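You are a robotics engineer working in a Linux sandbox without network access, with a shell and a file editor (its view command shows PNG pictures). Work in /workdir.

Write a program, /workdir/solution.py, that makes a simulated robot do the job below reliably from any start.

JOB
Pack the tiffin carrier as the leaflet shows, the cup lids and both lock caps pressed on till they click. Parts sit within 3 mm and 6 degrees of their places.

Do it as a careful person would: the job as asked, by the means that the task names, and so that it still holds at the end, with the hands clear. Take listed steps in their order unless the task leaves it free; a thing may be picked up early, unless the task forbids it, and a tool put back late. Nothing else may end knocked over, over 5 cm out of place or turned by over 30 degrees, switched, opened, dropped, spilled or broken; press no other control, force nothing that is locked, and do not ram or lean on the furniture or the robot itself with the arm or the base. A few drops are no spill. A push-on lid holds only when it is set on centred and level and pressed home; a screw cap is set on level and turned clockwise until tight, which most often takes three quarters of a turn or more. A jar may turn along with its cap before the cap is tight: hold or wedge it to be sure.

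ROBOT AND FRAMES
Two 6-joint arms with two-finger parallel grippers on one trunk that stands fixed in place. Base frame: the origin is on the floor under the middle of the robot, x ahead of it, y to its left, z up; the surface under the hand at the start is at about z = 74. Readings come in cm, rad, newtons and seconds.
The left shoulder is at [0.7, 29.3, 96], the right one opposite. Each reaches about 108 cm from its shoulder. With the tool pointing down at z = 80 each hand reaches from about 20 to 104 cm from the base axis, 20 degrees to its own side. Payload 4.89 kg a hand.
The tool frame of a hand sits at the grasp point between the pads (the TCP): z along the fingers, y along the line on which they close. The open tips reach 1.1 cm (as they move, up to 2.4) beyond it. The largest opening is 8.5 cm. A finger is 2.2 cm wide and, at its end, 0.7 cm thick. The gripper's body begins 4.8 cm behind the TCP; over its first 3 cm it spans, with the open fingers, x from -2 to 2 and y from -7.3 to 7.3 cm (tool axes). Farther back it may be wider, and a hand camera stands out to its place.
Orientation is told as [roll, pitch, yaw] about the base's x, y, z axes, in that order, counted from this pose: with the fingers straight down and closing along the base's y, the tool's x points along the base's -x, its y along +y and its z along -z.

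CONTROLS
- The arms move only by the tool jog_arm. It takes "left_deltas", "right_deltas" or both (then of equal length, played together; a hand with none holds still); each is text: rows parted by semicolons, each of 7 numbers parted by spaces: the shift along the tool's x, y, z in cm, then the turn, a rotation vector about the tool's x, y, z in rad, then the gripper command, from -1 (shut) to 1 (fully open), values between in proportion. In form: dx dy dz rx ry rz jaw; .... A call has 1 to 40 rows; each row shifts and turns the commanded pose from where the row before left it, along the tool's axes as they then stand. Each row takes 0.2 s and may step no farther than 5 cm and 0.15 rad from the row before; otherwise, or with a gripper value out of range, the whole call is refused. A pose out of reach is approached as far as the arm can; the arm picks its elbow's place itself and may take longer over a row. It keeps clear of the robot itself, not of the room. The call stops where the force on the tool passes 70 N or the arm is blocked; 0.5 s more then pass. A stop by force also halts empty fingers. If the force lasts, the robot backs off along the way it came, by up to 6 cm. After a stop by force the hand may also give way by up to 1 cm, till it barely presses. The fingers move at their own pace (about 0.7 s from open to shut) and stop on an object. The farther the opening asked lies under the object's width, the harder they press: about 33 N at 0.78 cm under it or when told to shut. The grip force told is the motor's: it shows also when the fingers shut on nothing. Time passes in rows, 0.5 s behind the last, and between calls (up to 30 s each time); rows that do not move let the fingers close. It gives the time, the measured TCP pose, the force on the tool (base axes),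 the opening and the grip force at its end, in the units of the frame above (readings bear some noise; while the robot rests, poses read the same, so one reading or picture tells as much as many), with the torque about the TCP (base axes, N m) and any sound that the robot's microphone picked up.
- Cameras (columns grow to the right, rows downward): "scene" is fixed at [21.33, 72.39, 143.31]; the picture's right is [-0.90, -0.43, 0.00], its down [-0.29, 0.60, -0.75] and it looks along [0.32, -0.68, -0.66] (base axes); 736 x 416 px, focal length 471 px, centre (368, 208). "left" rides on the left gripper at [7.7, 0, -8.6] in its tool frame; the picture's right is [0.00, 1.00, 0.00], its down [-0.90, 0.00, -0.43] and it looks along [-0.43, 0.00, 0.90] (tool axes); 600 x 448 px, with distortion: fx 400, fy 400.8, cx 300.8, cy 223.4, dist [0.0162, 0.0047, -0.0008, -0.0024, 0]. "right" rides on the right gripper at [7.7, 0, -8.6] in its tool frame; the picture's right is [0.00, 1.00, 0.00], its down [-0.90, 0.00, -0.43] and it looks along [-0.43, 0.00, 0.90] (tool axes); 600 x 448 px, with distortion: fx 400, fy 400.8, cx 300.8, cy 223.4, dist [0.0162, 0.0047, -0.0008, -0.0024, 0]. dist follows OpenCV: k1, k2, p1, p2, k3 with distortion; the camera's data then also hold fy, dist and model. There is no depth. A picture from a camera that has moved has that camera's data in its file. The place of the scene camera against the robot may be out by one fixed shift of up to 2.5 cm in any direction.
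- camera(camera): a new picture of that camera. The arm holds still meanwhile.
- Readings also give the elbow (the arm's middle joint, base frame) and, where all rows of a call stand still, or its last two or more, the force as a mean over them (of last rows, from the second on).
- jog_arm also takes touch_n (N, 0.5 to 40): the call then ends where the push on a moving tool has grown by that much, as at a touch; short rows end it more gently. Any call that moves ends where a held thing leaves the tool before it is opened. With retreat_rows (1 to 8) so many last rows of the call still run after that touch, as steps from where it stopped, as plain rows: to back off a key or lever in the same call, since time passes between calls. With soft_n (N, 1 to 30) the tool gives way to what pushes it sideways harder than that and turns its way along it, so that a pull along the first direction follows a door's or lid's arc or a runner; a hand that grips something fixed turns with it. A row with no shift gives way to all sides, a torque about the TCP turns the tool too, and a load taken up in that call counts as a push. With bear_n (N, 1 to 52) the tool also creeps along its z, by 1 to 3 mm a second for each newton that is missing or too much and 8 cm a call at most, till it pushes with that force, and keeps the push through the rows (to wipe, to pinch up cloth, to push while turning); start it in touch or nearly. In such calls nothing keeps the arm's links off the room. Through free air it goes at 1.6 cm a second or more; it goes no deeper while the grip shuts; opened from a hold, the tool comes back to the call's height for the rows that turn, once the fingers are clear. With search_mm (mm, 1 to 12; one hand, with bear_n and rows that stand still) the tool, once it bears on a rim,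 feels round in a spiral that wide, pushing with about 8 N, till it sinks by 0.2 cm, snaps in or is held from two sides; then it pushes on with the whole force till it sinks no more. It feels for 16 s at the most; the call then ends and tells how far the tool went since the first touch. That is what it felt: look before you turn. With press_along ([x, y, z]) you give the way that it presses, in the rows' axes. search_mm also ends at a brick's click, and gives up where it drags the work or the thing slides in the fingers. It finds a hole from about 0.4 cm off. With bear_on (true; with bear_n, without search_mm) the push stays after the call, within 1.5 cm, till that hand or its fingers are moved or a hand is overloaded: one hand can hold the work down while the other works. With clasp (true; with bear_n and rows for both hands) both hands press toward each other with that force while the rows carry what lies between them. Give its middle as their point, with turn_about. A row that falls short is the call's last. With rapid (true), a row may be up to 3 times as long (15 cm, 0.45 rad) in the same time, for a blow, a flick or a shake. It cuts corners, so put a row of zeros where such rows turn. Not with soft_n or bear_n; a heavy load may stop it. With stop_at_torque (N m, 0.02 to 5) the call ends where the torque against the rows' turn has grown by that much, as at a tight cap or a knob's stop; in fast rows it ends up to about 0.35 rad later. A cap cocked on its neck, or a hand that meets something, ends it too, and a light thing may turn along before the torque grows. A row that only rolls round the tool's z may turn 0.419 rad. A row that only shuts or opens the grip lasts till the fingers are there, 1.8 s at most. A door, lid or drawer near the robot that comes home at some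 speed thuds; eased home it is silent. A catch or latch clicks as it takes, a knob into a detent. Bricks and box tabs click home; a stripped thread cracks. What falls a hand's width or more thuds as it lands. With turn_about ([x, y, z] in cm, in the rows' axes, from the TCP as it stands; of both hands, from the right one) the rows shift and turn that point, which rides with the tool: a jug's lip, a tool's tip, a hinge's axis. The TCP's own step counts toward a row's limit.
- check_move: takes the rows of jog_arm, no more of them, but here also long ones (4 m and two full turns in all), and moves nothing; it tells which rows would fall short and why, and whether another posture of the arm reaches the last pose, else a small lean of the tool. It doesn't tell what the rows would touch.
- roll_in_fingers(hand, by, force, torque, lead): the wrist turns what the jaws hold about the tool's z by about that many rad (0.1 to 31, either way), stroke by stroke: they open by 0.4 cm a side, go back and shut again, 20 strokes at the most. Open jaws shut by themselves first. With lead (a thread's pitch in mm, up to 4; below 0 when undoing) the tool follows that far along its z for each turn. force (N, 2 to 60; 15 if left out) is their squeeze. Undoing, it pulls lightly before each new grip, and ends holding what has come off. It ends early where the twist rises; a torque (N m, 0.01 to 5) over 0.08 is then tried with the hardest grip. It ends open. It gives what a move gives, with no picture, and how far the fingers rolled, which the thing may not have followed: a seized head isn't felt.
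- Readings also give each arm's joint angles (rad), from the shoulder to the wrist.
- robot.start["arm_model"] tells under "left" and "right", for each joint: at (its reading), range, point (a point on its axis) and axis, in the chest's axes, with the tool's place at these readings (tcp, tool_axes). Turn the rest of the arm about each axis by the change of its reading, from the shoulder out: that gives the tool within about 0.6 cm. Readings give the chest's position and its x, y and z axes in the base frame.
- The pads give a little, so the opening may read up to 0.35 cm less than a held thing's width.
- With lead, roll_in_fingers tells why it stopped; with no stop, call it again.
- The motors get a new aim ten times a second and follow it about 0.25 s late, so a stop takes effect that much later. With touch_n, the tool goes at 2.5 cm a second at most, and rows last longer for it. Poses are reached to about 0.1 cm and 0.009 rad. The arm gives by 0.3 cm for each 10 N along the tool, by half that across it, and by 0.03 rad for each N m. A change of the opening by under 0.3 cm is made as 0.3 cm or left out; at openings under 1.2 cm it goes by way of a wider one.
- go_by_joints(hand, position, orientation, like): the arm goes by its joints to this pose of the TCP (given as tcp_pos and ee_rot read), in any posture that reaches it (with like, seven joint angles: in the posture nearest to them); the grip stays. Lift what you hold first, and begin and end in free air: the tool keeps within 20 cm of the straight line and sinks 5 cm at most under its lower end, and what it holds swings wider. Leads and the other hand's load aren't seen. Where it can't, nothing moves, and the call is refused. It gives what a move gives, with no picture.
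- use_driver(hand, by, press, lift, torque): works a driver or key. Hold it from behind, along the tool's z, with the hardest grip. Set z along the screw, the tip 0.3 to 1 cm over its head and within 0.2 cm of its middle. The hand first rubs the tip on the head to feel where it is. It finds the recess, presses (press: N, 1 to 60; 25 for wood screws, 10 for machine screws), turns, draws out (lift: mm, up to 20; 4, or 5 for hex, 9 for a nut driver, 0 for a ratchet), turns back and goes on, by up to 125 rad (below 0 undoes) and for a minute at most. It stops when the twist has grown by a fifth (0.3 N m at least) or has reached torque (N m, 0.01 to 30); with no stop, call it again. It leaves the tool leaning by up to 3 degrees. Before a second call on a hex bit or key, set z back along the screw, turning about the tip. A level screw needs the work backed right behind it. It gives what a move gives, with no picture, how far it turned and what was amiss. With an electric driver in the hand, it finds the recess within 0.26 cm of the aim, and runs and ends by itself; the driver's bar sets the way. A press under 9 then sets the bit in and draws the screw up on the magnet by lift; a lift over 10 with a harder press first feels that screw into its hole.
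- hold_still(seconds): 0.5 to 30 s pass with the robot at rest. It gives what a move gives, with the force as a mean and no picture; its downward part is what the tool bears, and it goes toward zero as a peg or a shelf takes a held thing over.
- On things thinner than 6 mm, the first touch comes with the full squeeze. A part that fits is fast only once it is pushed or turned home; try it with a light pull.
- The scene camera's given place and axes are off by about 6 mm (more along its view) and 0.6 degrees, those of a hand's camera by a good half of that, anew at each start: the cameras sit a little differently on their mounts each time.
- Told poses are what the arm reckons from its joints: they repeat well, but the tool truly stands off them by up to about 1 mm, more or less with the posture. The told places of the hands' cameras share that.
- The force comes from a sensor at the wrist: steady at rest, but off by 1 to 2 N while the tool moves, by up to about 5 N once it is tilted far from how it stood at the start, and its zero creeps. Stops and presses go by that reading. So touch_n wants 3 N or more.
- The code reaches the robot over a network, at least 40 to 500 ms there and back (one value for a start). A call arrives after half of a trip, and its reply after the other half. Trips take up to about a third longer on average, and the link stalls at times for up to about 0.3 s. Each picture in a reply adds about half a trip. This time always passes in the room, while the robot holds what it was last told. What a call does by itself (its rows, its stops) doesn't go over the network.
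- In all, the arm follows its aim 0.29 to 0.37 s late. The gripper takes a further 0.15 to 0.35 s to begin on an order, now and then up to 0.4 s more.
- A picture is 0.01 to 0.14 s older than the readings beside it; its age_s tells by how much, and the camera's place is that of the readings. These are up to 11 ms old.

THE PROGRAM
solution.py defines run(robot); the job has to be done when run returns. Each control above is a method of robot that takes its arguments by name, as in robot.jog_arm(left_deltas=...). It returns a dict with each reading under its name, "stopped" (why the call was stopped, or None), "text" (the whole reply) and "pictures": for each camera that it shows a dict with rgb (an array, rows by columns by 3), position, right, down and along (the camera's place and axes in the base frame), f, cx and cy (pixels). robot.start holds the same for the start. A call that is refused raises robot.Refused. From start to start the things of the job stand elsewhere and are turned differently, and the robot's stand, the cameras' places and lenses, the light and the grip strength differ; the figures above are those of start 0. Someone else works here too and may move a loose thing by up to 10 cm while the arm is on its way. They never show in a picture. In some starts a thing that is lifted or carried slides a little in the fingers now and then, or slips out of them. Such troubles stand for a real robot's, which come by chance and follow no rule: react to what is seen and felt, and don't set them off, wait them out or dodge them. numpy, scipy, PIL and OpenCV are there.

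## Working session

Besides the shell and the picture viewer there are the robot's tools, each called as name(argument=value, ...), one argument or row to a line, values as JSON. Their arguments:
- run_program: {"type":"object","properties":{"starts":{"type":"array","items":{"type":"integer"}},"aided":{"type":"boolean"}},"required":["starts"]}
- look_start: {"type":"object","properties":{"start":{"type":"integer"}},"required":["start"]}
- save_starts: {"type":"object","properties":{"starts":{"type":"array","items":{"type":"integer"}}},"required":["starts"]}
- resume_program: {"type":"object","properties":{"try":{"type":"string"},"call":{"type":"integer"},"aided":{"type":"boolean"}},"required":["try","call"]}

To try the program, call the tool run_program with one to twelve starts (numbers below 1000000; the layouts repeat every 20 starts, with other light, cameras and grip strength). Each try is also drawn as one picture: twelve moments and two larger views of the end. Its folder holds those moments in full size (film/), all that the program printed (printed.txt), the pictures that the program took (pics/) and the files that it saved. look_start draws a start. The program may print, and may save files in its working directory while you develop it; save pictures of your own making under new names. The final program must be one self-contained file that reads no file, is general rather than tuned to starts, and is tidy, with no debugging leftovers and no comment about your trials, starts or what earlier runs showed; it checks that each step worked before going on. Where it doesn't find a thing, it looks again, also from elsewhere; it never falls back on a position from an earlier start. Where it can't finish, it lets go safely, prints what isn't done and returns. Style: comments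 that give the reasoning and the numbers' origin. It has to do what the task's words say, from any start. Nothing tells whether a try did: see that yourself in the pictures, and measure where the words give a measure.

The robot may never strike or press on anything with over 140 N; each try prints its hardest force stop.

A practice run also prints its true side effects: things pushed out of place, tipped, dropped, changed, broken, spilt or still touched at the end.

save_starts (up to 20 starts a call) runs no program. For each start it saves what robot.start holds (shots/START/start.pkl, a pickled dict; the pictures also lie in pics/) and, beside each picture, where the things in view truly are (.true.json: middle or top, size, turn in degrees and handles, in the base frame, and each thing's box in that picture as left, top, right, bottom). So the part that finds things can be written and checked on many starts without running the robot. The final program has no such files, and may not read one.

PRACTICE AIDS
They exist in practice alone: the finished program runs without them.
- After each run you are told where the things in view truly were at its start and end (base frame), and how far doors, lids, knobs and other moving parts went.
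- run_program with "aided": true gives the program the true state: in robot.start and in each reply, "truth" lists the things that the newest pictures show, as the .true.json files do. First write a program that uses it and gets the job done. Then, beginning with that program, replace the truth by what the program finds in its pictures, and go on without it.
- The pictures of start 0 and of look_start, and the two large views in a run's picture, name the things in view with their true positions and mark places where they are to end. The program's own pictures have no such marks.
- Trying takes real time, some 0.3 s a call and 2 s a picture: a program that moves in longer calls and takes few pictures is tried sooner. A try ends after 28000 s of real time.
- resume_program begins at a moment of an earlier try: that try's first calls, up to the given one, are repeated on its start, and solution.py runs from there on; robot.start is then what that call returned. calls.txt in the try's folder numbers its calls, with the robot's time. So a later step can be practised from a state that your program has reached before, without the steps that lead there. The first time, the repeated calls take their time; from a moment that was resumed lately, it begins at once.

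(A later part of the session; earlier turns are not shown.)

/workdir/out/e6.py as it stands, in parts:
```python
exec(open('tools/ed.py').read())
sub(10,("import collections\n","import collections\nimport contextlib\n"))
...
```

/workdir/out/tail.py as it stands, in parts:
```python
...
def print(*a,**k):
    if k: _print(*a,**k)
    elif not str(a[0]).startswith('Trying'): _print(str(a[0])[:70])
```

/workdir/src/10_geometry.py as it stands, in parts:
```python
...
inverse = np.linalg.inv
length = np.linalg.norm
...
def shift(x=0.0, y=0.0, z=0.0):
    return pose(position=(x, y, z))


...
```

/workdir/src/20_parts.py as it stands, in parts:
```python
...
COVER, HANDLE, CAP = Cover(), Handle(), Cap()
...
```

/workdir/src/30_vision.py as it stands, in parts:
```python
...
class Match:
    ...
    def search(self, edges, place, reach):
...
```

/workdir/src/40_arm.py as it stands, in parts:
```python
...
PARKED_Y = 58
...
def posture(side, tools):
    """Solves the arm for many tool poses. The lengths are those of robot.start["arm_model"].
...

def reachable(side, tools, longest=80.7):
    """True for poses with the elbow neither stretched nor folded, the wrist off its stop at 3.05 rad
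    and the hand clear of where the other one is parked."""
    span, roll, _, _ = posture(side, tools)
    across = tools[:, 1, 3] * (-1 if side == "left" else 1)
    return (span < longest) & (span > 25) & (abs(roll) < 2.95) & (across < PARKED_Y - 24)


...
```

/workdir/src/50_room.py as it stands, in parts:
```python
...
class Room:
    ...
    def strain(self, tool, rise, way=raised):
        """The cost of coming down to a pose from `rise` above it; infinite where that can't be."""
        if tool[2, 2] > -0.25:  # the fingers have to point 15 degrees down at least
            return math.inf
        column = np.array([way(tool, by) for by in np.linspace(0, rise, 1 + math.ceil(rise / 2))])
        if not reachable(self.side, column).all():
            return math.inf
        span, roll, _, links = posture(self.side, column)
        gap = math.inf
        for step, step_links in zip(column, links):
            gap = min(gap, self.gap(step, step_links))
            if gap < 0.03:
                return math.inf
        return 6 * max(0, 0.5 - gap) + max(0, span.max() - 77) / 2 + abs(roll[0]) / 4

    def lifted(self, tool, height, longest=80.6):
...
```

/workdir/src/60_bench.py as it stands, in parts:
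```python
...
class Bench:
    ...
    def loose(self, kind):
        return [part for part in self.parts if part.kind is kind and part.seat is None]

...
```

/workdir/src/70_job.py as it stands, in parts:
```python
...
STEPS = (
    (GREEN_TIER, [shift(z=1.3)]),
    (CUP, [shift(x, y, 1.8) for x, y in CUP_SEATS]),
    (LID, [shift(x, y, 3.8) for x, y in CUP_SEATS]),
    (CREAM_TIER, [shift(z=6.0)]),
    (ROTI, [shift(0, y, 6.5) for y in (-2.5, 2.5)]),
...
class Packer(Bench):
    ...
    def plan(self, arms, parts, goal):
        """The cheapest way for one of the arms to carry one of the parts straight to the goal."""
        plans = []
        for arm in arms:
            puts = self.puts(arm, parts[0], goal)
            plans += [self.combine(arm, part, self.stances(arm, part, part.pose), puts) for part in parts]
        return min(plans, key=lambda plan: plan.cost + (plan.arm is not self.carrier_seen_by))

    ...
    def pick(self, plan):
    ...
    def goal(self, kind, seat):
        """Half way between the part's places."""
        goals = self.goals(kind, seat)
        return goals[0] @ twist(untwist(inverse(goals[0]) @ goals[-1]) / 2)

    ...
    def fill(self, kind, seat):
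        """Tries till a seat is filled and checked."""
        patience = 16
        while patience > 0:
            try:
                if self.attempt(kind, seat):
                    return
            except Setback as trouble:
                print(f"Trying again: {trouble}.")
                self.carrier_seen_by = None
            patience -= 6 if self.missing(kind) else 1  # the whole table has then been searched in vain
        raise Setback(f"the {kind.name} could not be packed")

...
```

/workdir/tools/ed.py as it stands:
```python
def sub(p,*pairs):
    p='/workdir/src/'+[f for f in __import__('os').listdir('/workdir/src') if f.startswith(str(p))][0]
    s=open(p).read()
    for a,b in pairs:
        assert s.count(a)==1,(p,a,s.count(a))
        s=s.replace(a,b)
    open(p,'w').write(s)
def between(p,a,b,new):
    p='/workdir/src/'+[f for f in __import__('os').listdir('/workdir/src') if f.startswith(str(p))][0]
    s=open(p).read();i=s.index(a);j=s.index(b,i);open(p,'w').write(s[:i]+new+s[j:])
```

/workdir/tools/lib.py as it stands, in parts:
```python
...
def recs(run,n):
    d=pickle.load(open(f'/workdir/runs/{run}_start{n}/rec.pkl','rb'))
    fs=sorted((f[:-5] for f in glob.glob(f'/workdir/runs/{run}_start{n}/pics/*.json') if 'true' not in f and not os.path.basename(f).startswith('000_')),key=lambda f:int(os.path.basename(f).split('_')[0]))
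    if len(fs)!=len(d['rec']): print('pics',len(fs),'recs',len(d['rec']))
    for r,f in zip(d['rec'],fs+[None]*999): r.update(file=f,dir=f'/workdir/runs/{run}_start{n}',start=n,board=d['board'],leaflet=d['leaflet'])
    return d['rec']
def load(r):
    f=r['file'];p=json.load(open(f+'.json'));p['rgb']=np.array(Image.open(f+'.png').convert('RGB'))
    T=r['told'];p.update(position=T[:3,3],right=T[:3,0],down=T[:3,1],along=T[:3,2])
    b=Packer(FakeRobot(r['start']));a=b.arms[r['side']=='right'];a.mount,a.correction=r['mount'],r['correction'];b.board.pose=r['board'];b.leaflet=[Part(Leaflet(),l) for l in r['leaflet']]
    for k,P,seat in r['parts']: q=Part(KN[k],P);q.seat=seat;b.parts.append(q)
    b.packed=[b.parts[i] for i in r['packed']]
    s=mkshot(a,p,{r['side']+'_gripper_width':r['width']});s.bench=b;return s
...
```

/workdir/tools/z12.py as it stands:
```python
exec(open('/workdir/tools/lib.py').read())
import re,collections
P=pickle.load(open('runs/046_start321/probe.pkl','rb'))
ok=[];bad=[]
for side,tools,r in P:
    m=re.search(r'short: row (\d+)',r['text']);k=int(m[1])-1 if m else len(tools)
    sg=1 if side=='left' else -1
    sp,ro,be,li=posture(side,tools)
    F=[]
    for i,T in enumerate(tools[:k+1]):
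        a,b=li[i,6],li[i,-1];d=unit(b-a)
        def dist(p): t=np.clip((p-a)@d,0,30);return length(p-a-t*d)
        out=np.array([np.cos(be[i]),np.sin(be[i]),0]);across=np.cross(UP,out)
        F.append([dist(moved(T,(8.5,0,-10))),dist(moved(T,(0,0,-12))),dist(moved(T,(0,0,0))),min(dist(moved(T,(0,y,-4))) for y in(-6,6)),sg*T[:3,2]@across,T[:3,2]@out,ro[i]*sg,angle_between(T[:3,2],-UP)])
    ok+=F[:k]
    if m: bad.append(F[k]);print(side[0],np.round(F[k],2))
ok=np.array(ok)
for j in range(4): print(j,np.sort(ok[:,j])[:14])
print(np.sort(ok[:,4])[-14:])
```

```bash
cd /workdir && export OMP_NUM_THREADS=1 && cat mk.sh && cat tools/lib.py | head -60 && python tools/z12.py 2>&1 | tail -25
```

```text
#!/bin/sh
cd /workdir; cat src/*.py $1 > solution.py; python -c "compile(open('solution.py').read(),'s','exec')"; python -m pyflakes solution.py 2>/dev/null | head
import sys,glob,pickle,time,os
import numpy as np, cv2
np.set_printoptions(suppress=True,precision=2,linewidth=200)
for _f in sorted(glob.glob('/workdir/src/*.py')): exec(compile(open(_f).read(),_f,'exec'))
class FakeRobot:
    def __init__(s,n): s.start=pickle.load(open(f'/workdir/shots/{n%20}/start.pkl','rb'))
def mkshot(arm,picture,reply):
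    arm.reply=reply;arm.aim=told_camera(picture)@inverse(arm.mount);s=Shot(picture,arm);s.rgb=picture['rgb'];return s
def survey_of(n):
    f=glob.glob(f'/workdir/runs/01[01]_start{n}/survey.pkl')[0];r=FakeRobot(n);arms={h:Arm(r,h) for h in('left','right')}
    return arms,[mkshot(arms[d['side']],d['picture'],d['reply']) for d in pickle.load(open(f,'rb'))]
def draw(shot,kind,place,S=450,reach=3,half=None,text=''):
    m=Match(shot,kind,place,reach);uv=shot.project(m.points) if len(m.points) else shot.project(moved(place,kind.body))
    c=(uv.min(0)+uv.max(0))/2;h=half or (uv.max(0)-uv.min(0)).max()/2+10;k=S/2/h
    M=np.array([[k,0,S/2-k*c[0]],[0,k,S/2-k*c[1]]]);im=cv2.warpAffine(shot.rgb[:,:,::-1],M,(S,S),flags=cv2.INTER_CUBIC)
    for p,f,o in zip(uv,m.found,m.offset): cv2.circle(im,tuple(np.round((M@[*p,1])*16).astype(int)),24,(255,255,0) if f and abs(o)<1.5 else (0,0,255),-1,cv2.LINE_AA,4)
    cv2.putText(im,f'{text} {kind.name} {agreement([m]):.2f}',(3,14),0,.5,(0,255,255));return im
def sheet(ims,cols,out='/workdir/out/m1.png'):
    ims=list(ims)
    while len(ims)%cols: ims.append(ims[0]*0)
    cv2.imwrite(out,np.vstack([np.hstack(ims[i:i+cols]) for i in range(0,len(ims),cols)]))
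TN={'frame':'frame','green tier':'green','cream tier':'cream','pink tier':'pink','dhal cup':'dhal','cup lid':'lid','roti parcel':'roti','vadai':'vadai','cover':'cover','handle':'handle','lock cap':'cap'}
_he=pickle.load(open('/workdir/out/he2.pkl','rb'));_r0=FakeRobot(0);ARMS0={h:Arm(_r0,h) for h in('left','right')}
for _h in ARMS0:
    ARMS0[_h].correction=twist(_he[_h]);ARMS0[_h].mount=pose(Rotation.from_euler('ZXY',[90,-25.52,0],degrees=True).as_matrix(),[7.71,0,-8.58])
def old(f):
    f=glob.glob(f'/workdir/runs/00*_start0/{f}.pkl')[-1];d=pickle.load(open(f,'rb'))
    h=d.get('hand') or ('left' if any(k in f for k in ('cream','green','cups','roti')) else 'right')
    return mkshot(ARMS0[h],d,d.get('reply') if 'hand' in d else {h+'_gripper_width':8.53})
def looks_of(n,run='012'):
    d=pickle.load(open(glob.glob(f'/workdir/runs/{run}_start{n}/looks.pkl')[0],'rb'));r=FakeRobot(n);arms={h:Arm(r,h) for h in('left','right')}
    for h,(m,c) in d['arms'].items(): arms[h].mount,arms[h].correction=m,c
    K={k.name:k for k in KINDS}
    for l in d['looks']:
        l['kind']=K[l['kind']];l['truth']=[t for s in l['shots'] for t in (s['truth'] or [])];l['shots']=[mkshot(arms[s['side']],s['picture'],s['reply']) for s in l['shots']]
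    return d
import json
from PIL import Image
KN={k.name:k for k in KINDS}
def recs(run,n):
    d=pickle.load(open(f'/workdir/runs/{run}_start{n}/rec.pkl','rb'))
    fs=sorted((f[:-5] for f in glob.glob(f'/workdir/runs/{run}_start{n}/pics/*.json') if 'true' not in f and not os.path.basename(f).startswith('000_')),key=lambda f:int(os.path.basename(f).split('_')[0]))
    if len(fs)!=len(d['rec']): print('pics',len(fs),'recs',len(d['rec']))
    for r,f in zip(d['rec'],fs+[None]*999): r.update(file=f,dir=f'/workdir/runs/{run}_start{n}',start=n,board=d['board'],leaflet=d['leaflet'])
    return d['rec']
def load(r):
    f=r['file'];p=json.load(open(f+'.json'));p['rgb']=np.array(Image.open(f+'.png').convert('RGB'))
    T=r['told'];p.update(position=T[:3,3],right=T[:3,0],down=T[:3,1],along=T[:3,2])
    b=Packer(FakeRobot(r['start']));a=b.arms[r['side']=='right'];a.mount,a.correction=r['mount'],r['correction'];b.board.pose=r['board'];b.leaflet=[Part(Leaflet(),l) for l in r['leaflet']]
    for k,P,seat in r['parts']: q=Part(KN[k],P);q.seat=seat;b.parts.append(q)
    b.packed=[b.parts[i] for i in r['packed']]
    s=mkshot(a,p,{r['side']+'_gripper_width':r['width']});s.bench=b;return s
def overlay(shot,items,reach=3,text=''):
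    im=shot.rgb[:,:,::-1].copy();t=text
    for kind,place in items:
        m=Match(shot,kind,place,reach);t+=f' {agreement([m]):.2f}'
        if len(m.points):
            for p,f,o in zip(shot.project(m.points),m.found,m.offset): cv2.circle(im,tuple(np.round(p*16).astype(int)),24,(255,255,0) if f and abs(o)<1.5 else (0,0,255),-1,cv2.LINE_AA,4)
    cv2.putText(im,t,(3,18),0,.6,(0,255,255),2);return im
l [11.36 11.16 16.2   9.82  0.93  0.03  1.65 68.37]
l [12.52 12.03 17.39 10.84  0.87  0.11  1.83 60.99]
l [13.89 11.87 17.18 10.32  0.88  0.28 -0.87 67.44]
l [11.47 10.78 15.68  9.18  0.96  0.02  1.62 72.77]
l [10.08 11.05 16.06 10.12  0.94 -0.03  1.48 69.56]
l [18.21 11.89 17.2  11.39  0.88 -0.01 -1.59 61.37]
r [17.02 12.29 17.75 11.11  0.85  0.15 -1.24 59.41]
r [15.88 11.72 16.96 10.17  0.89  0.14 -1.21 64.42]
r [12.3  11.21 16.28  9.63  0.93  0.07  1.78 68.18]
r [ 9.33 11.15 16.19 10.54  0.93 -0.17 -0.5  70.81]
r [13.97 12.5  18.03 11.24  0.83  0.2   2.01 58.98]
r [11.55 11.55 16.73 10.37  0.9   0.05  1.69 64.64]
r [11.46 11.29 16.38  9.99  0.92  0.04  1.67 67.07]
r [12.79 12.39 17.89 11.34  0.84  0.13  1.86 58.31]
r [12.59 11.83 17.11 10.5   0.88  0.11  1.83 62.77]
r [17.17 11.99 17.34 10.87  0.87  0.09 -1.35 61.09]
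r [14.09 12.07 17.45 10.59  0.86  0.2   2.04 62.53]
r [14.09 12.35 17.83 11.    0.84  0.21  2.03 60.32]
0 [4.6  4.8  4.86 5.35 5.59 5.64 5.8  6.02 6.17 6.24 6.25 6.31 6.31 6.37]
1 [10.95 11.12 11.16 11.3  11.32 11.51 11.56 11.56 11.57 11.67 11.7  11.7  11.71 11.78]
2 [16.15 16.2  16.39 16.42 16.68 16.74 16.75 16.76 16.9  16.94 16.95 16.95 17.05 17.09]
3 [10.5  10.75 10.87 10.91 11.01 11.2  11.23 11.32 11.32 11.35 11.36 11.4  11.47 11.49]
[0.88 0.89 0.89 0.89 0.89 0.89 0.9  0.9  0.9  0.9  0.92 0.92 0.93 0.93]
```

```bash
cd /workdir && sed -n 250,440p src/60_bench.py; cat dev/probe_reach.py; cat dev/trace.py
```

```text
    def survey(self):
        """Maps the big parts, calibrates the cameras on one of them, and then maps everything."""
        shots = self.sweep()
        self.map_out(shots, (*TIERS, FRAME, COVER))
        for arm in self.arms[::-1]:
            self.calibrate(arm)
        self.map_out(shots, KINDS)
        for kind in KINDS:
            self.search(kind)
        self.packed = self.loose(FRAME)
        self.frame.seat = np.eye(4)
        self.set_carrier(FRAME.levelled(self.frame.pose))

    def search(self, kind, arm=None, near=None):
        """Looks for the parts of a kind that are not on the map: near a point, then all over from three sides."""
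        if near is not None:
            self.add_confirmed(kind, self.view_twice(arm, near, kind.distance + 16, apart=25))
        for yaw in (-50, 50, 0):
            if self.missing(kind) and kind is CUP and kind in self.strays:
                self.look_into_tiers(yaw)
            if self.missing(kind):
                self.add_confirmed(kind, self.sweep(yaw))
        if self.missing(kind):
            self.mirages = []
            raise Setback(f"a {kind.name} is nowhere to be seen")

    def confirm(self, part):
        """Keeps a find on the map only if a close look bears it out."""
        with contextlib.suppress(Setback):  # it may be out of reach, too
            if self.look_at(self.nearer_arm(part), part):
                return
        self.parts.remove(part)
        self.mirages.append(part)

    def add_confirmed(self, kind, shots):
        """As add_missing. A stray may lie any way and is easily mistaken, so up to three finds are looked at."""
        for _ in range(3):
            known = len(self.parts)
            self.add_missing([kind], shots)
            if len(self.parts) == known or kind not in self.strays:
                return
            for part in self.parts[known:]:
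                self.confirm(part)

    def look_into_tiers(self, yaw):
        """Looks for a cup that has tumbled into a tier. No colour gives it away there, so every place is tried."""
        spots = [(x, y, 0.7) for x, y in itertools.product(range(-4, 5), repeat=2) if math.hypot(x, y) < 4.3]
        lies = [(0, 0), (2, 0)] + [(1, angle) for angle in range(0, 360, 30)]
        for tier in sorted(self.open_tiers, key=lambda tier: tier.seat is None):
            shots = self.amid_tiers(CUP, self.view_twice(self.nearer_arm(tier), tier.middle, 24, apart=22))
            guesses = [tier.pose @ turn("z", yaw) @ CUP.resting(way, at, angle) for at in spots for way, angle in lies]
            cup = Part(CUP, None)
            cup.pose, score = best_fit(CUP, [guess for guess in guesses if not self.is_taken(CUP, guess)], shots,
                                       spread(1, 1, 0.3, 8, 8, 20), 20, possible=functools.partial(self.can_rest, cup))
            if score > 0.55:
                self.parts.append(cup)
                self.confirm(cup)
            if not self.missing(CUP):
                return

    # ---- single parts

    def amid_tiers(self, kind, shots):
        """Tells pictures of the tiers whose walls may hide such a part."""
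        for shot in shots:
            shot.tiers = [] if kind.threaded else self.open_tiers
        return shots

    def measure(self, part, shots):
        """The pose of a part from close pictures, or None where it isn't there."""
        kind, reaches = part.kind, (24, 14, 8, 5, 3, 2)
        place, score = fit(kind, part.pose, self.amid_tiers(kind, shots), FREE, reaches)
        if score < 0.85:  # a part that is tipped or turned can mislead a fit that starts from the old pose
            middle, yaw = moved(place, kind.middle), kind.rest_of(place)[1]
            guesses = [place, *tipped(kind, kind.levelled(place))]
            for way in range(len(kind.rests)):
                rough = [fit(kind, kind.centred(way, at, yaw), shots, spread(3, 3, 2, 0, 0, 0), reaches[:3])[0]
                         for at in (middle, part.middle)] + [kind.resting(way, (*middle[:2], BOARD), yaw)]
                rough = [fit_any_yaw(kind, guess, shots[0], LEVEL)[0] for guess in rough]
                # Lying on its side, it looks much the same from above either way round.
                guesses += rough + [spun(kind, guess, 180) for guess in rough if way == 1]
            place, _ = best_fit(kind, guesses, shots, FREE, len(guesses), reaches[1:],
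                                possible=functools.partial(self.can_rest, part))
        place, score = settled(kind, place, shots)
        return place if score > 0.58 and self.can_rest(part, place) else None

    def look_at(self, arm, part):
        """Brings a loose part's pose up to date. Gives the pictures, or None where the part is not there."""
        kind = part.kind
        for farther in (0, 4):
            shots = self.view_twice(arm, part.middle, kind.distance + farther, part)
            place = self.measure(part, shots)
            if place is not None:
                break
        else:
            return None
        part.pose = place
        if kind in (CUP, LID) and is_reversed(kind, place, shots):
            part.pose = settled(kind, place @ kind.resting(2), shots)[0]
        if kind is CAP and not self.faces_bore(arm, part):  # its outline hardly tells its ends apart
            part.pose = settled(CAP, place @ turn("z", 180), shots)[0]
        part.pose = raised(part.pose, np.clip(self.sunk(kind, part.pose), 0, 0.3))  # a camera may err by 3 mm in depth
        return shots

    def find(self, arm, part):
        """As look_at. A part that is gone is searched for, and the step has to begin anew."""
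        kind, shots = part.kind, self.look_at(arm, part)
        if shots is None:
            self.parts.remove(part)
            self.strays[kind] = part.middle[2] - kind.middle[2] if self.in_carrier(kind, part.pose) else BOARD
            self.search(kind, arm, part.middle)
            raise Setback(f"the {kind.name} was not where it was expected")
        return shots

    def can_rest(self, part, place):
        """False for a pose in the floor, in a packed twin or in the air, as where a ring seat mimics a cup."""
        kind = part.kind
        sunk, middle = self.sunk(kind, place), moved(place, kind.middle)
        if sunk > 0.8 or any(other.kind is kind and length(other.middle - middle) < 1.3 for other in self.packed):
            return False
        others = np.vstack([other.shell for other in self.parts + self.pins if other is not part])
        return sunk > -1.2 or KDTree(others).query(moved(place, kind.shell))[0].min() < 1.5

    def sunk(self, kind, place):
        """How deep a part would lie in the table, the board or a tier's floor."""
        points = moved(place, kind.body)
        over_board = (abs(moved(inverse(self.board.pose), points)[:, :2]) < np.divide(Board.size, 2) - 0.4).all(1)
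        depths = [np.where(over_board, BOARD, TABLE) - points[:, 2]]
        depths += [0.5 - moved(inverse(tier.pose), points)[:, 2] for tier in self.open_tiers
                   if not kind.threaded and gap_between(place, tier.pose) < 6.5]
        return np.max(depths)

    def faces_bore(self, arm, cap):
        """Whether the bore is at the end at which the cap's pose has it. Seen from 42 degrees aside, it is dark."""
        axis = cap.pose[:3, 0]
        if cap.middle[2] > self.frame.pose[2, 3] + ROD_TOP - 0.9:  # only a rod holds it so high
            return axis[2] > 0
        shot = self.view(arm, cap.middle, 14, lambda way, _: angle_between(way, UP) + 3 * min(
            abs(angle_between(way, sign * axis) - 42) for sign in (-1, 1)), cap)
        from_behind = np.dot(shot.eye - cap.middle, axis) > 0
        end = cap.pose @ turn("z", 180 * from_behind)
        end = fit(CAP, end, [shot], spread(0.3, 0.3, 0.1, 0, 0, 3), (14, 8, 5, 3))[0]
        bore, face = (sample(shot.colours, shot.project(moved(end @ CAP.lying, lathe(rings, count=12))))[:, 2]
                      for rings in ([(0.08, 0), (0.16, 0), (0.24, 0)], [(0.62, 0)]))
        # The bore has a fifth of the brass's brightness at most, the closed end about as much.
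        return (np.percentile(bore, 25) < 0.45 * np.median(face)) != from_behind

    # ---- the carrier

    def set_carrier(self, place):
        for part in self.packed:
            part.pose = place @ part.seat

    def fit_carrier(self, shots, doubt, reaches=(12, 8, 5, 3, 2)):
        """Updates the carrier's pose where the pictures bear it out. Gives their agreement."""
        place, score = fit(Carrier(self.packed), self.frame.pose, shots, doubt, reaches)
        if score > 0.58:
            self.set_carrier(place)
        return score

    def seat_on_rods(self, arm, tier, seat):
        """How a tier really sits, within its 1.4 mm of play on the rods, by two slanting pictures at right angles."""
        place = shift(*(tier.pose[:2, 3] - self.frame.pose[:2, 3])) @ self.frame.pose @ seat
        shots, taken = [], np.zeros(3)
        for _ in range(2):  # along a diagonal, both rods have the board behind them
            shots.append(self.view(arm, moved(place, (0, 0, 5)), 25, lambda way, _: (
                abs(angle_between(way, UP) - 40) + 30 * np.ptp(abs(way @ place[:3, :2])) + 100 * abs(way @ taken)
            ), tier))
            taken = unit((shots[0].eye - tier.middle) * (1, 1, 0))
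        place = fit(tier.kind, place, shots, spread(0.3, 0.3, 0.3, 0, 0, 2), (8, 5, 3, 2))[0]
        rods = Rods(seat[2, 3] + 5.5)  # from where they are clear of the tier's eyes
        self.set_carrier(fit(rods, place @ inverse(seat), shots, spread(0.1, 0.1, 0, 0, 0, 0.6), (5, 3, 2, 2))[0])
        return inverse(self.frame.pose) @ place

    def find_carrier(self, arm):
        """Measures the carrier with the arm that will load it, as the two arms differ by up to 2 mm."""
        carrier = Carrier(self.packed)
        for distance in (carrier.distance, carrier.distance + 12, carrier.distance):
            shots = self.view_twice(arm, moved(self.frame.pose, carrier.middle), distance)
            if self.fit_carrier(shots, spread(3, 3, 0.5, 0, 0, 20), (24, 14, 8, 5, 3, 2)) > 0.58:
                self.carrier_seen_by = arm
                return
            # It may have been moved by up to 10 cm.
            guesses = [shift(x, y) @ self.frame.pose for x, y in itertools.product(range(-12, 13, 2), repeat=2)]
            place = best_fit(carrier, guesses, shots[:1], LEVEL, 12, (16, 12, 8, 5))[0]
            place, score = fit_any_yaw(carrier, place, shots[0], LEVEL)
            if score > 0.58:  # of the two ways round, take the one that keeps the filled seats filled
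                self.set_carrier(place @ turn("z", 0 if place[:3, 0] @ self.frame.pose[:3, 0] > 0 else 180))
        raise Setback("the carrier was not found")

import pickle
def run(robot):
    rng=np.random.default_rng(1);out=[]
    b=Packer(robot)
    for arm in b.arms: arm.move(shift(40,PARKED_Y*(1 if arm.side=='left' else -1),110)@DOWN)
    for arm,sign in zip(b.arms,(1,-1)):
        arm.move(shift(60,sign*20,100)@DOWN);n=0
        while n<260:
            lean=rng.uniform(25,75);way=rng.uniform(0,360)
            tool=shift(rng.uniform(44,80),sign*rng.uniform(-32,50),rng.uniform(78,98))@turn('z',way)@turn('y',lean)@turn('z',rng.choice([0,180,90,-90],p=[.4,.4,.1,.1]))@DOWN
            tools=glide(arm.side,arm.aim,tool,4.5)
            if len(tools)>40 or not reachable(arm.side,tools).all(): continue
            rows=[' '.join(f'{v:.5f}' for v in np.r_[untwist(inverse(a)@c),1]) for a,c in zip([arm.aim]+list(tools),tools)]
            try: r=robot.check_move(**{arm.side+'_deltas':'; '.join(rows)})
            except robot.Refused as e: r=dict(text='REFUSED '+str(e))
            out.append((arm.side,tools,{k:v for k,v in r.items() if k!='pictures'}));n+=1
        arm.move(shift(40,PARKED_Y*sign,110)@DOWN)
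    pickle.dump(out,open('probe.pkl','wb'))


# ---- dev tail
import pickle,time,traceback
np.set_printoptions(suppress=True,precision=2,linewidth=200)
REC=[];LOGF=open('log.txt','w');STATE=dict(n=0,t=0,truth=[])
def log(*a): print(f"[{STATE['n']} {STATE['t']:.0f}s]",*a,file=LOGF,flush=True)
class Proxy:
    def __init__(s,r): s._r=r;s.start=r.start;s.Refused=r.Refused
    def __getattr__(s,name):
        f=getattr(s._r,name)
        def g(**k):
            STATE['n']+=1;r=f(**k);STATE['t']=r.get('t',STATE['t'])
            if name=='camera': STATE['truth']=r.get('truth') or [];STATE['cam']=STATE['n']
            side='left' if 'left_deltas' in k else 'right'
            if r.get('stopped') or r.get('heard') or 'bear_n' in k: log('   jog',{a:b for a,b in k.items() if a in('touch_n','bear_n')},str(r.get('stopped'))[:90],r.get('heard'),'tcp',r.get(side+'_tcp_pos'),'F',r.get(side+'_contact_force'),'w',r.get(side+'_gripper_width'))
            return r
        return g
TN={'frame':'frame','green tier':'green','cream tier':'cream','pink tier':'pink','dhal cup':'dhal','cup lid':'lid','roti parcel':'roti','vadai':'vadai','cover':'cover','handle':'handle','lock cap':'cap'}
def terr(kind,P):
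    m=moved(P,kind.middle) if kind is not FRAME else moved(P,(0,0,9.45));c=[t for t in STATE['truth'] if TN[kind.name] in t['name']]
    if not c: return ''
    t=min(c,key=lambda t:length(m-t['centre']));return f"err{m-t['centre']} tilt {tilt_of(P):.0f}/{t['tilt']}"+(f" dyaw {(yaw_of(P)-t['yaw']+45)%90-45:.1f}" if kind.spin==180 else '')
def vec(T): v=untwist(T);return f"{v[:3]}{np.round(np.degrees(v[3:]),1)}"
_shoot=Arm.shoot
def shoot(self):
    s=_shoot(self);b=STATE['b']
    REC.append(dict(n=STATE['cam'],side=self.side,told=s.told,mount=self.mount.copy(),correction=self.correction,width=self.reading('gripper_width'),load=self.load and self.load.kind.name,hold=self.hold,truth=STATE['truth'],
      parts=[(p.kind.name,p.pose,p.seat) for p in b.parts],packed=[b.parts.index(p) for p in b.packed],where=[f.name for f in traceback.extract_stack()][-6:-1]))
    return s
Arm.shoot=shoot
def wrap(cls,name,before=None,after=None):
    f=getattr(cls,name)
    def g(self,*a,**k):
        x=before(self,*a,**k) if before else None
        try: r=f(self,*a,**k)
        except Setback as e: log('  !',name,e);raise
        if after: after(self,r,x,*a,**k)
        return r
    setattr(cls,name,g)
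_agree=agreement
def agreement(m,within=1.5): STATE['score']=_agree(m,within);STATE['share']=sum(len(x.points) for x in m);return STATE['score']
wrap(Packer,'attempt',lambda s,k,seat: log('ATTEMPT',k.name,seat[:3,3]))
wrap(Packer,'carry',lambda s,p: log(' carry',p.arm.side,f'cost {p.cost:.1f} g{p.grasp.cost:.1f} pick {p.pick.cost:.1f}/{p.pick.opening:.2f} put {p.put.cost:.1f}/{p.put.opening:.2f} lean {angle_between(p.pick.tool[:3,2],(0,0,-1)):.0f},{angle_between(p.put.tool[:3,2],(0,0,-1)):.0f}','to',(p.put.tool@inverse(p.grasp.tool))[:3,3]))
wrap(Packer,'pick',None,lambda s,r,x,p: log('  picked w',p.arm.reading('gripper_width'),'gf',p.arm.reading('gripper_force')))
wrap(Packer,'check_hold',lambda s,a:a.hold,lambda s,r,x,a: log('  hold',vec(pose(position=-(x@shift(*a.load.kind.middle))[:3,3])@a.hold@inverse(x)@pose(position=(x@shift(*a.load.kind.middle))[:3,3])),'sc %.2f'%_agree([Match(Shot0(r),a.load.kind,r.tool@a.hold,3)]),'was',terr(a.load.kind,r.tool@x),'now',terr(a.load.kind,r.tool@a.hold)))
def Shot0(s):
    import copy;c=copy.copy(s);c.load=None;return c
wrap(Packer,'fit_carrier',lambda s,*a:s.frame.pose,lambda s,r,x,*a: log('  carrier','sc %.2f n %d'%(STATE['score'],STATE['share']),'d',s.frame.pose[:3,3]-x[:3,3],'%.1f'%(yaw_of(s.frame.pose)-yaw_of(x)),terr(FRAME,s.frame.pose)))
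wrap(Packer,'measure',None,lambda s,r,x,p,shots: log('  measure',p.kind.name,None if r is None else f'{moved(r,p.kind.middle)} sc {_agree([Match(q,p.kind,r,3) for q in shots]):.2f} tilt {tilt_of(r):.0f} '+terr(p.kind,r)))
wrap(Packer,'sits',None,lambda s,r,x,p,seat: log('  sits',r,moved(inverse(s.frame.pose),p.middle)-moved(seat,p.kind.middle)))
wrap(Arm,'feel_to',None,lambda s,r,x,*a: r and log('   left %.2f'%r))
wrap(Packer,'search',lambda s,k,*a: s.missing(k) and log(' search',k.name))
wrap(Arm,'holds',None,lambda s,r,x,k: (k.soft or not r) and log('   holds',r,'asked %.2f'%s.opening,s.reading('gripper_width'),s.reading('gripper_force')))
for _n in('coax','press','unload','put_down','find_carrier','plan_relay'): wrap(Packer,_n,lambda s,*a,_n=_n: log(' ',_n))
_init=Packer.__init__
def init(self,robot): STATE['b']=self;_init(self,robot)
Packer.__init__=init
_run=run
def run(robot):
    t0=time.time()
    try: _run(Proxy(robot))
    except Exception as e: log(traceback.format_exc());print('CRASH',repr(e)[:100])
    finally:
        b=STATE['b'];pickle.dump(dict(rec=REC,board=b.board.pose,leaflet=[l.pose for l in b.leaflet]),open('rec.pkl','wb'));log('real',round(time.time()-t0))
def _tt(n):
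    c=[t for t in STATE['truth'] if n in t['name']];return np.array(c[0]['centre']) if c else np.full(3,np.nan)
wrap(Packer,'seat_on_rods',None,lambda s,r,x,arm,tier,seat: log('  rods sc %.2f'%STATE['score'],'off',s.frame.pose[:2,:2]@r[:2,3],'%.1f'%yaw_of(r),'true',(_tt(TN[tier.kind.name])-_tt('frame'))[:2]))
```

```bash
cd /workdir && export OMP_NUM_THREADS=1 && cat > tools/z14.py <<'E'
exec(open('/workdir/tools/lib.py').read())
import re
def fold(side,tools,z=-4,y=6):
    li=posture(side,tools)[3]
    kn=np.stack([(tools@shift(0,s*y,z))[:,:3,3] for s in(-1,1)],1)
    return length(kn[:,:,None]-li[:,None,6:],axis=3).min((1,2))
P=pickle.load(open('runs/046_start321/probe.pkl','rb'))
N=[];W=[]
for f in glob.glob('/workdir/runs/0[34]*_start*/rec.pkl'):
    if '/044' in f or '/045' in f: continue
    for r in pickle.load(open(f,'rb'))['rec']:
        N.append((r['side'],r['told']@inverse(r['mount'])));W.append((f[14:26],r['where'][-1],r['load']))
for z,y in((-4,6),(-5,7),(-8,4),(-6,6),(-10,4)):
    ok=[];bad=[]
    for side,tools,r in P:
        m=re.search(r'short: row (\d+)',r['text']);k=int(m[1])-1 if m else len(tools)
        F=fold(side,tools,z,y);ok+=list(F[:k])
        if m: bad.append(F[k])
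    nat=np.array([fold(s,T[None],z,y)[0] for s,T in N])
    t=max(bad)
    print(z,y,'bad max',np.sort(bad)[-4:],'ok<',(np.array(ok)<t).sum(),len(ok),'nat<',(nat<t).sum(),(nat<t+.3).sum(),(nat<t+.6).sum(),np.sort(nat)[:8])
    if z==-4: print([W[i] for i in np.argsort(nat)[:8]])
E
python tools/z14.py
```

```text
-4 6 bad max [11.11 11.24 11.34 11.39] ok< 10 6811 nat< 0 3 5 [11.6  11.65 11.69 11.81 11.95 12.15 12.21 12.37]
[('042_start295', 'check_hold', 'lock cap'), ('042_start298', 'check_hold', 'lock cap'), ('030_start18/', 'check_hold', 'lock cap'), ('042_start299', 'check_hold', 'lock cap'), ('042_start266', 'check_hold', 'lock cap'), ('035_start239', 'check_hold', 'lock cap'), ('042_start299', 'check_hold', 'lock cap'), ('041_start270', 'check_hold', 'lock cap')]
-5 7 bad max [ 9.81  9.89 10.07 10.35] ok< 14 6811 nat< 1 3 5 [10.32 10.35 10.46 10.67 10.87 11.24 11.25 11.31]
-8 4 bad max [9.78 9.89 9.94 9.99] ok< 12 6811 nat< 0 1 7 [10.21 10.3  10.32 10.34 10.45 10.52 10.58 10.87]
-6 6 bad max [ 9.59  9.7   9.84 10.  ] ok< 13 6811 nat< 0 3 5 [10.11 10.12 10.21 10.37 10.55 10.82 10.89 10.94]
-10 4 bad max [8.96 9.09 9.17 9.17] ok< 11 6811 nat< 0 3 5 [ 9.39  9.45  9.47  9.55  9.67  9.81  9.86 10.05]
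```

```bash
cd /workdir && export OMP_NUM_THREADS=1 && cp -r src bak/src_046 && cat > /tmp/e1.py <<'E'
exec(open('tools/ed.py').read())
sub(40,('''def reachable(side, tools, longest=80.7):
    """True for poses with the elbow neither stretched nor folded, the wrist off its stop at 3.05 rad
    and the hand clear of where the other one is parked."""
    span, roll, _, _ = posture(side, tools)
    across = tools[:, 1, 3] * (-1 if side == "left" else 1)
    return (span < longest) & (span > 25) & (abs(roll) < 2.95) & (across < PARKED_Y - 24)
''','''def fold_room(tools, links):
    """How much nearer the hand may lean to its own forearm. The robot stops its knuckles 11.4 from that axis."""
    knuckles = np.stack([(tools @ shift(0, y, -4))[:, :3, 3] for y in (-6, 6)], 1)
    return length(knuckles[:, :, None] - links[:, None, 6:], axis=3).min((1, 2)) - 11.4


def reachable(side, tools, longest=80.7):
    """True for poses with the elbow neither stretched nor folded, the wrist off its stop at 3.05 rad
    and the hand clear of its forearm and of where the other one is parked."""
    span, roll, _, links = posture(side, tools)
    across = tools[:, 1, 3] * (-1 if side == "left" else 1)
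    return ((span < longest) & (span > 25) & (abs(roll) < 2.95)
            & (fold_room(tools, links) > 0.15) & (across < PARKED_Y - 24))
'''))
sub(50,('''        return 6 * max(0, 0.5 - gap) + max(0, span.max() - 77) / 2 + abs(roll[0]) / 4
''','''        return (6 * max(0, 0.5 - gap) + 3 * max(0, 1 - fold_room(column, links).min())
                + max(0, span.max() - 77) / 2 + abs(roll[0]) / 4)
'''))
sub(70,('patience = 16','patience = 30'),('patience -= 6 if','patience -= 10 if'))
E
python /tmp/e1.py && cat > tools/z15.py <<'E'
exec(open('/workdir/tools/lib.py').read())
# do the caps that folded the wrist most still get a plan?
for run,n in (('042',295),('042',298),('042',299),('042',266),('035',239),('041',270),('041',267)):
    R=recs(run,n)
    for i,r in enumerate(R):
        if r['where'][-1]=='take_hold' and i+1<len(R) and R[i+1]['load']=='lock cap':
            try: s=load(r)
            except Exception as e: print(run,n,'noload',e);continue
            b=s.bench;b.carrier_seen_by=s.arm
            caps=b.loose(CAP);k=2-len(caps)
            T=r['told']@inverse(r['mount']);cap=min(caps,key=lambda c:length(c.middle-T[:3,3]))
            b.pins=[]
            t=time.time();p=b.plan(b.arms,[cap],b.goal(CAP,STEPS[-1][1][min(k,1)]))
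            f=lambda T: fold_room(T[None],posture(p.arm.side,T[None])[3])[0] if T is not None else -9
            print(run,n,k,p.arm.side,r['side'],'cost %.1f'%p.cost,'fold %.2f %.2f'%(f(p.pick.tool),f(p.put.tool)),'%.1fs'%(time.time()-t))
E
python tools/z15.py; grep -n TOO_HARD src/*.py | head -2
```

```text
042 295 0 right right cost 3.2 fold 3.42 20.88 2.3s
042 295 1 right right cost 4.3 fold 9.91 2.80 1.7s
042 298 0 right right cost 3.9 fold 19.51 19.64 2.9s
042 298 1 right right cost 6.5 fold 16.35 2.75 2.3s
042 299 0 right right cost 3.1 fold 7.94 19.29 2.8s
042 299 0 right left cost 3.5 fold 15.78 19.29 3.1s
042 299 1 left left cost inf fold -9.00 19.95 2.4s
042 299 1 left left cost 5.4 fold 15.59 19.95 4.0s
042 266 0 right right cost 4.6 fold 3.41 20.70 3.2s
042 266 1 right right cost 7.4 fold 5.93 0.62 2.2s
041 270 0 right right cost 3.5 fold 16.39 20.77 1.8s
041 270 1 right right cost 3.1 fold 10.84 2.97 1.9s
041 267 0 left left cost inf fold -9.00 2.77 2.8s
041 267 0 right right cost 3.4 fold 10.75 20.88 3.0s
041 267 1 left right cost inf fold -9.00 17.71 1.8s
041 267 1 left left cost 6.4 fold 17.03 21.25 3.0s
src/20_parts.py:8:TOO_HARD = 16  # a plan's cost; one with 2 mm of room at both ends and the arm stretched stays under it
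src/70_job.py:118:                if way and second.cost > TOO_HARD:
```

```bash
cd /workdir && ./mk.sh dev/trace.py && awk 'length>120{print FILENAME": "FNR}' src/*.py
```

```text
(no output)
```

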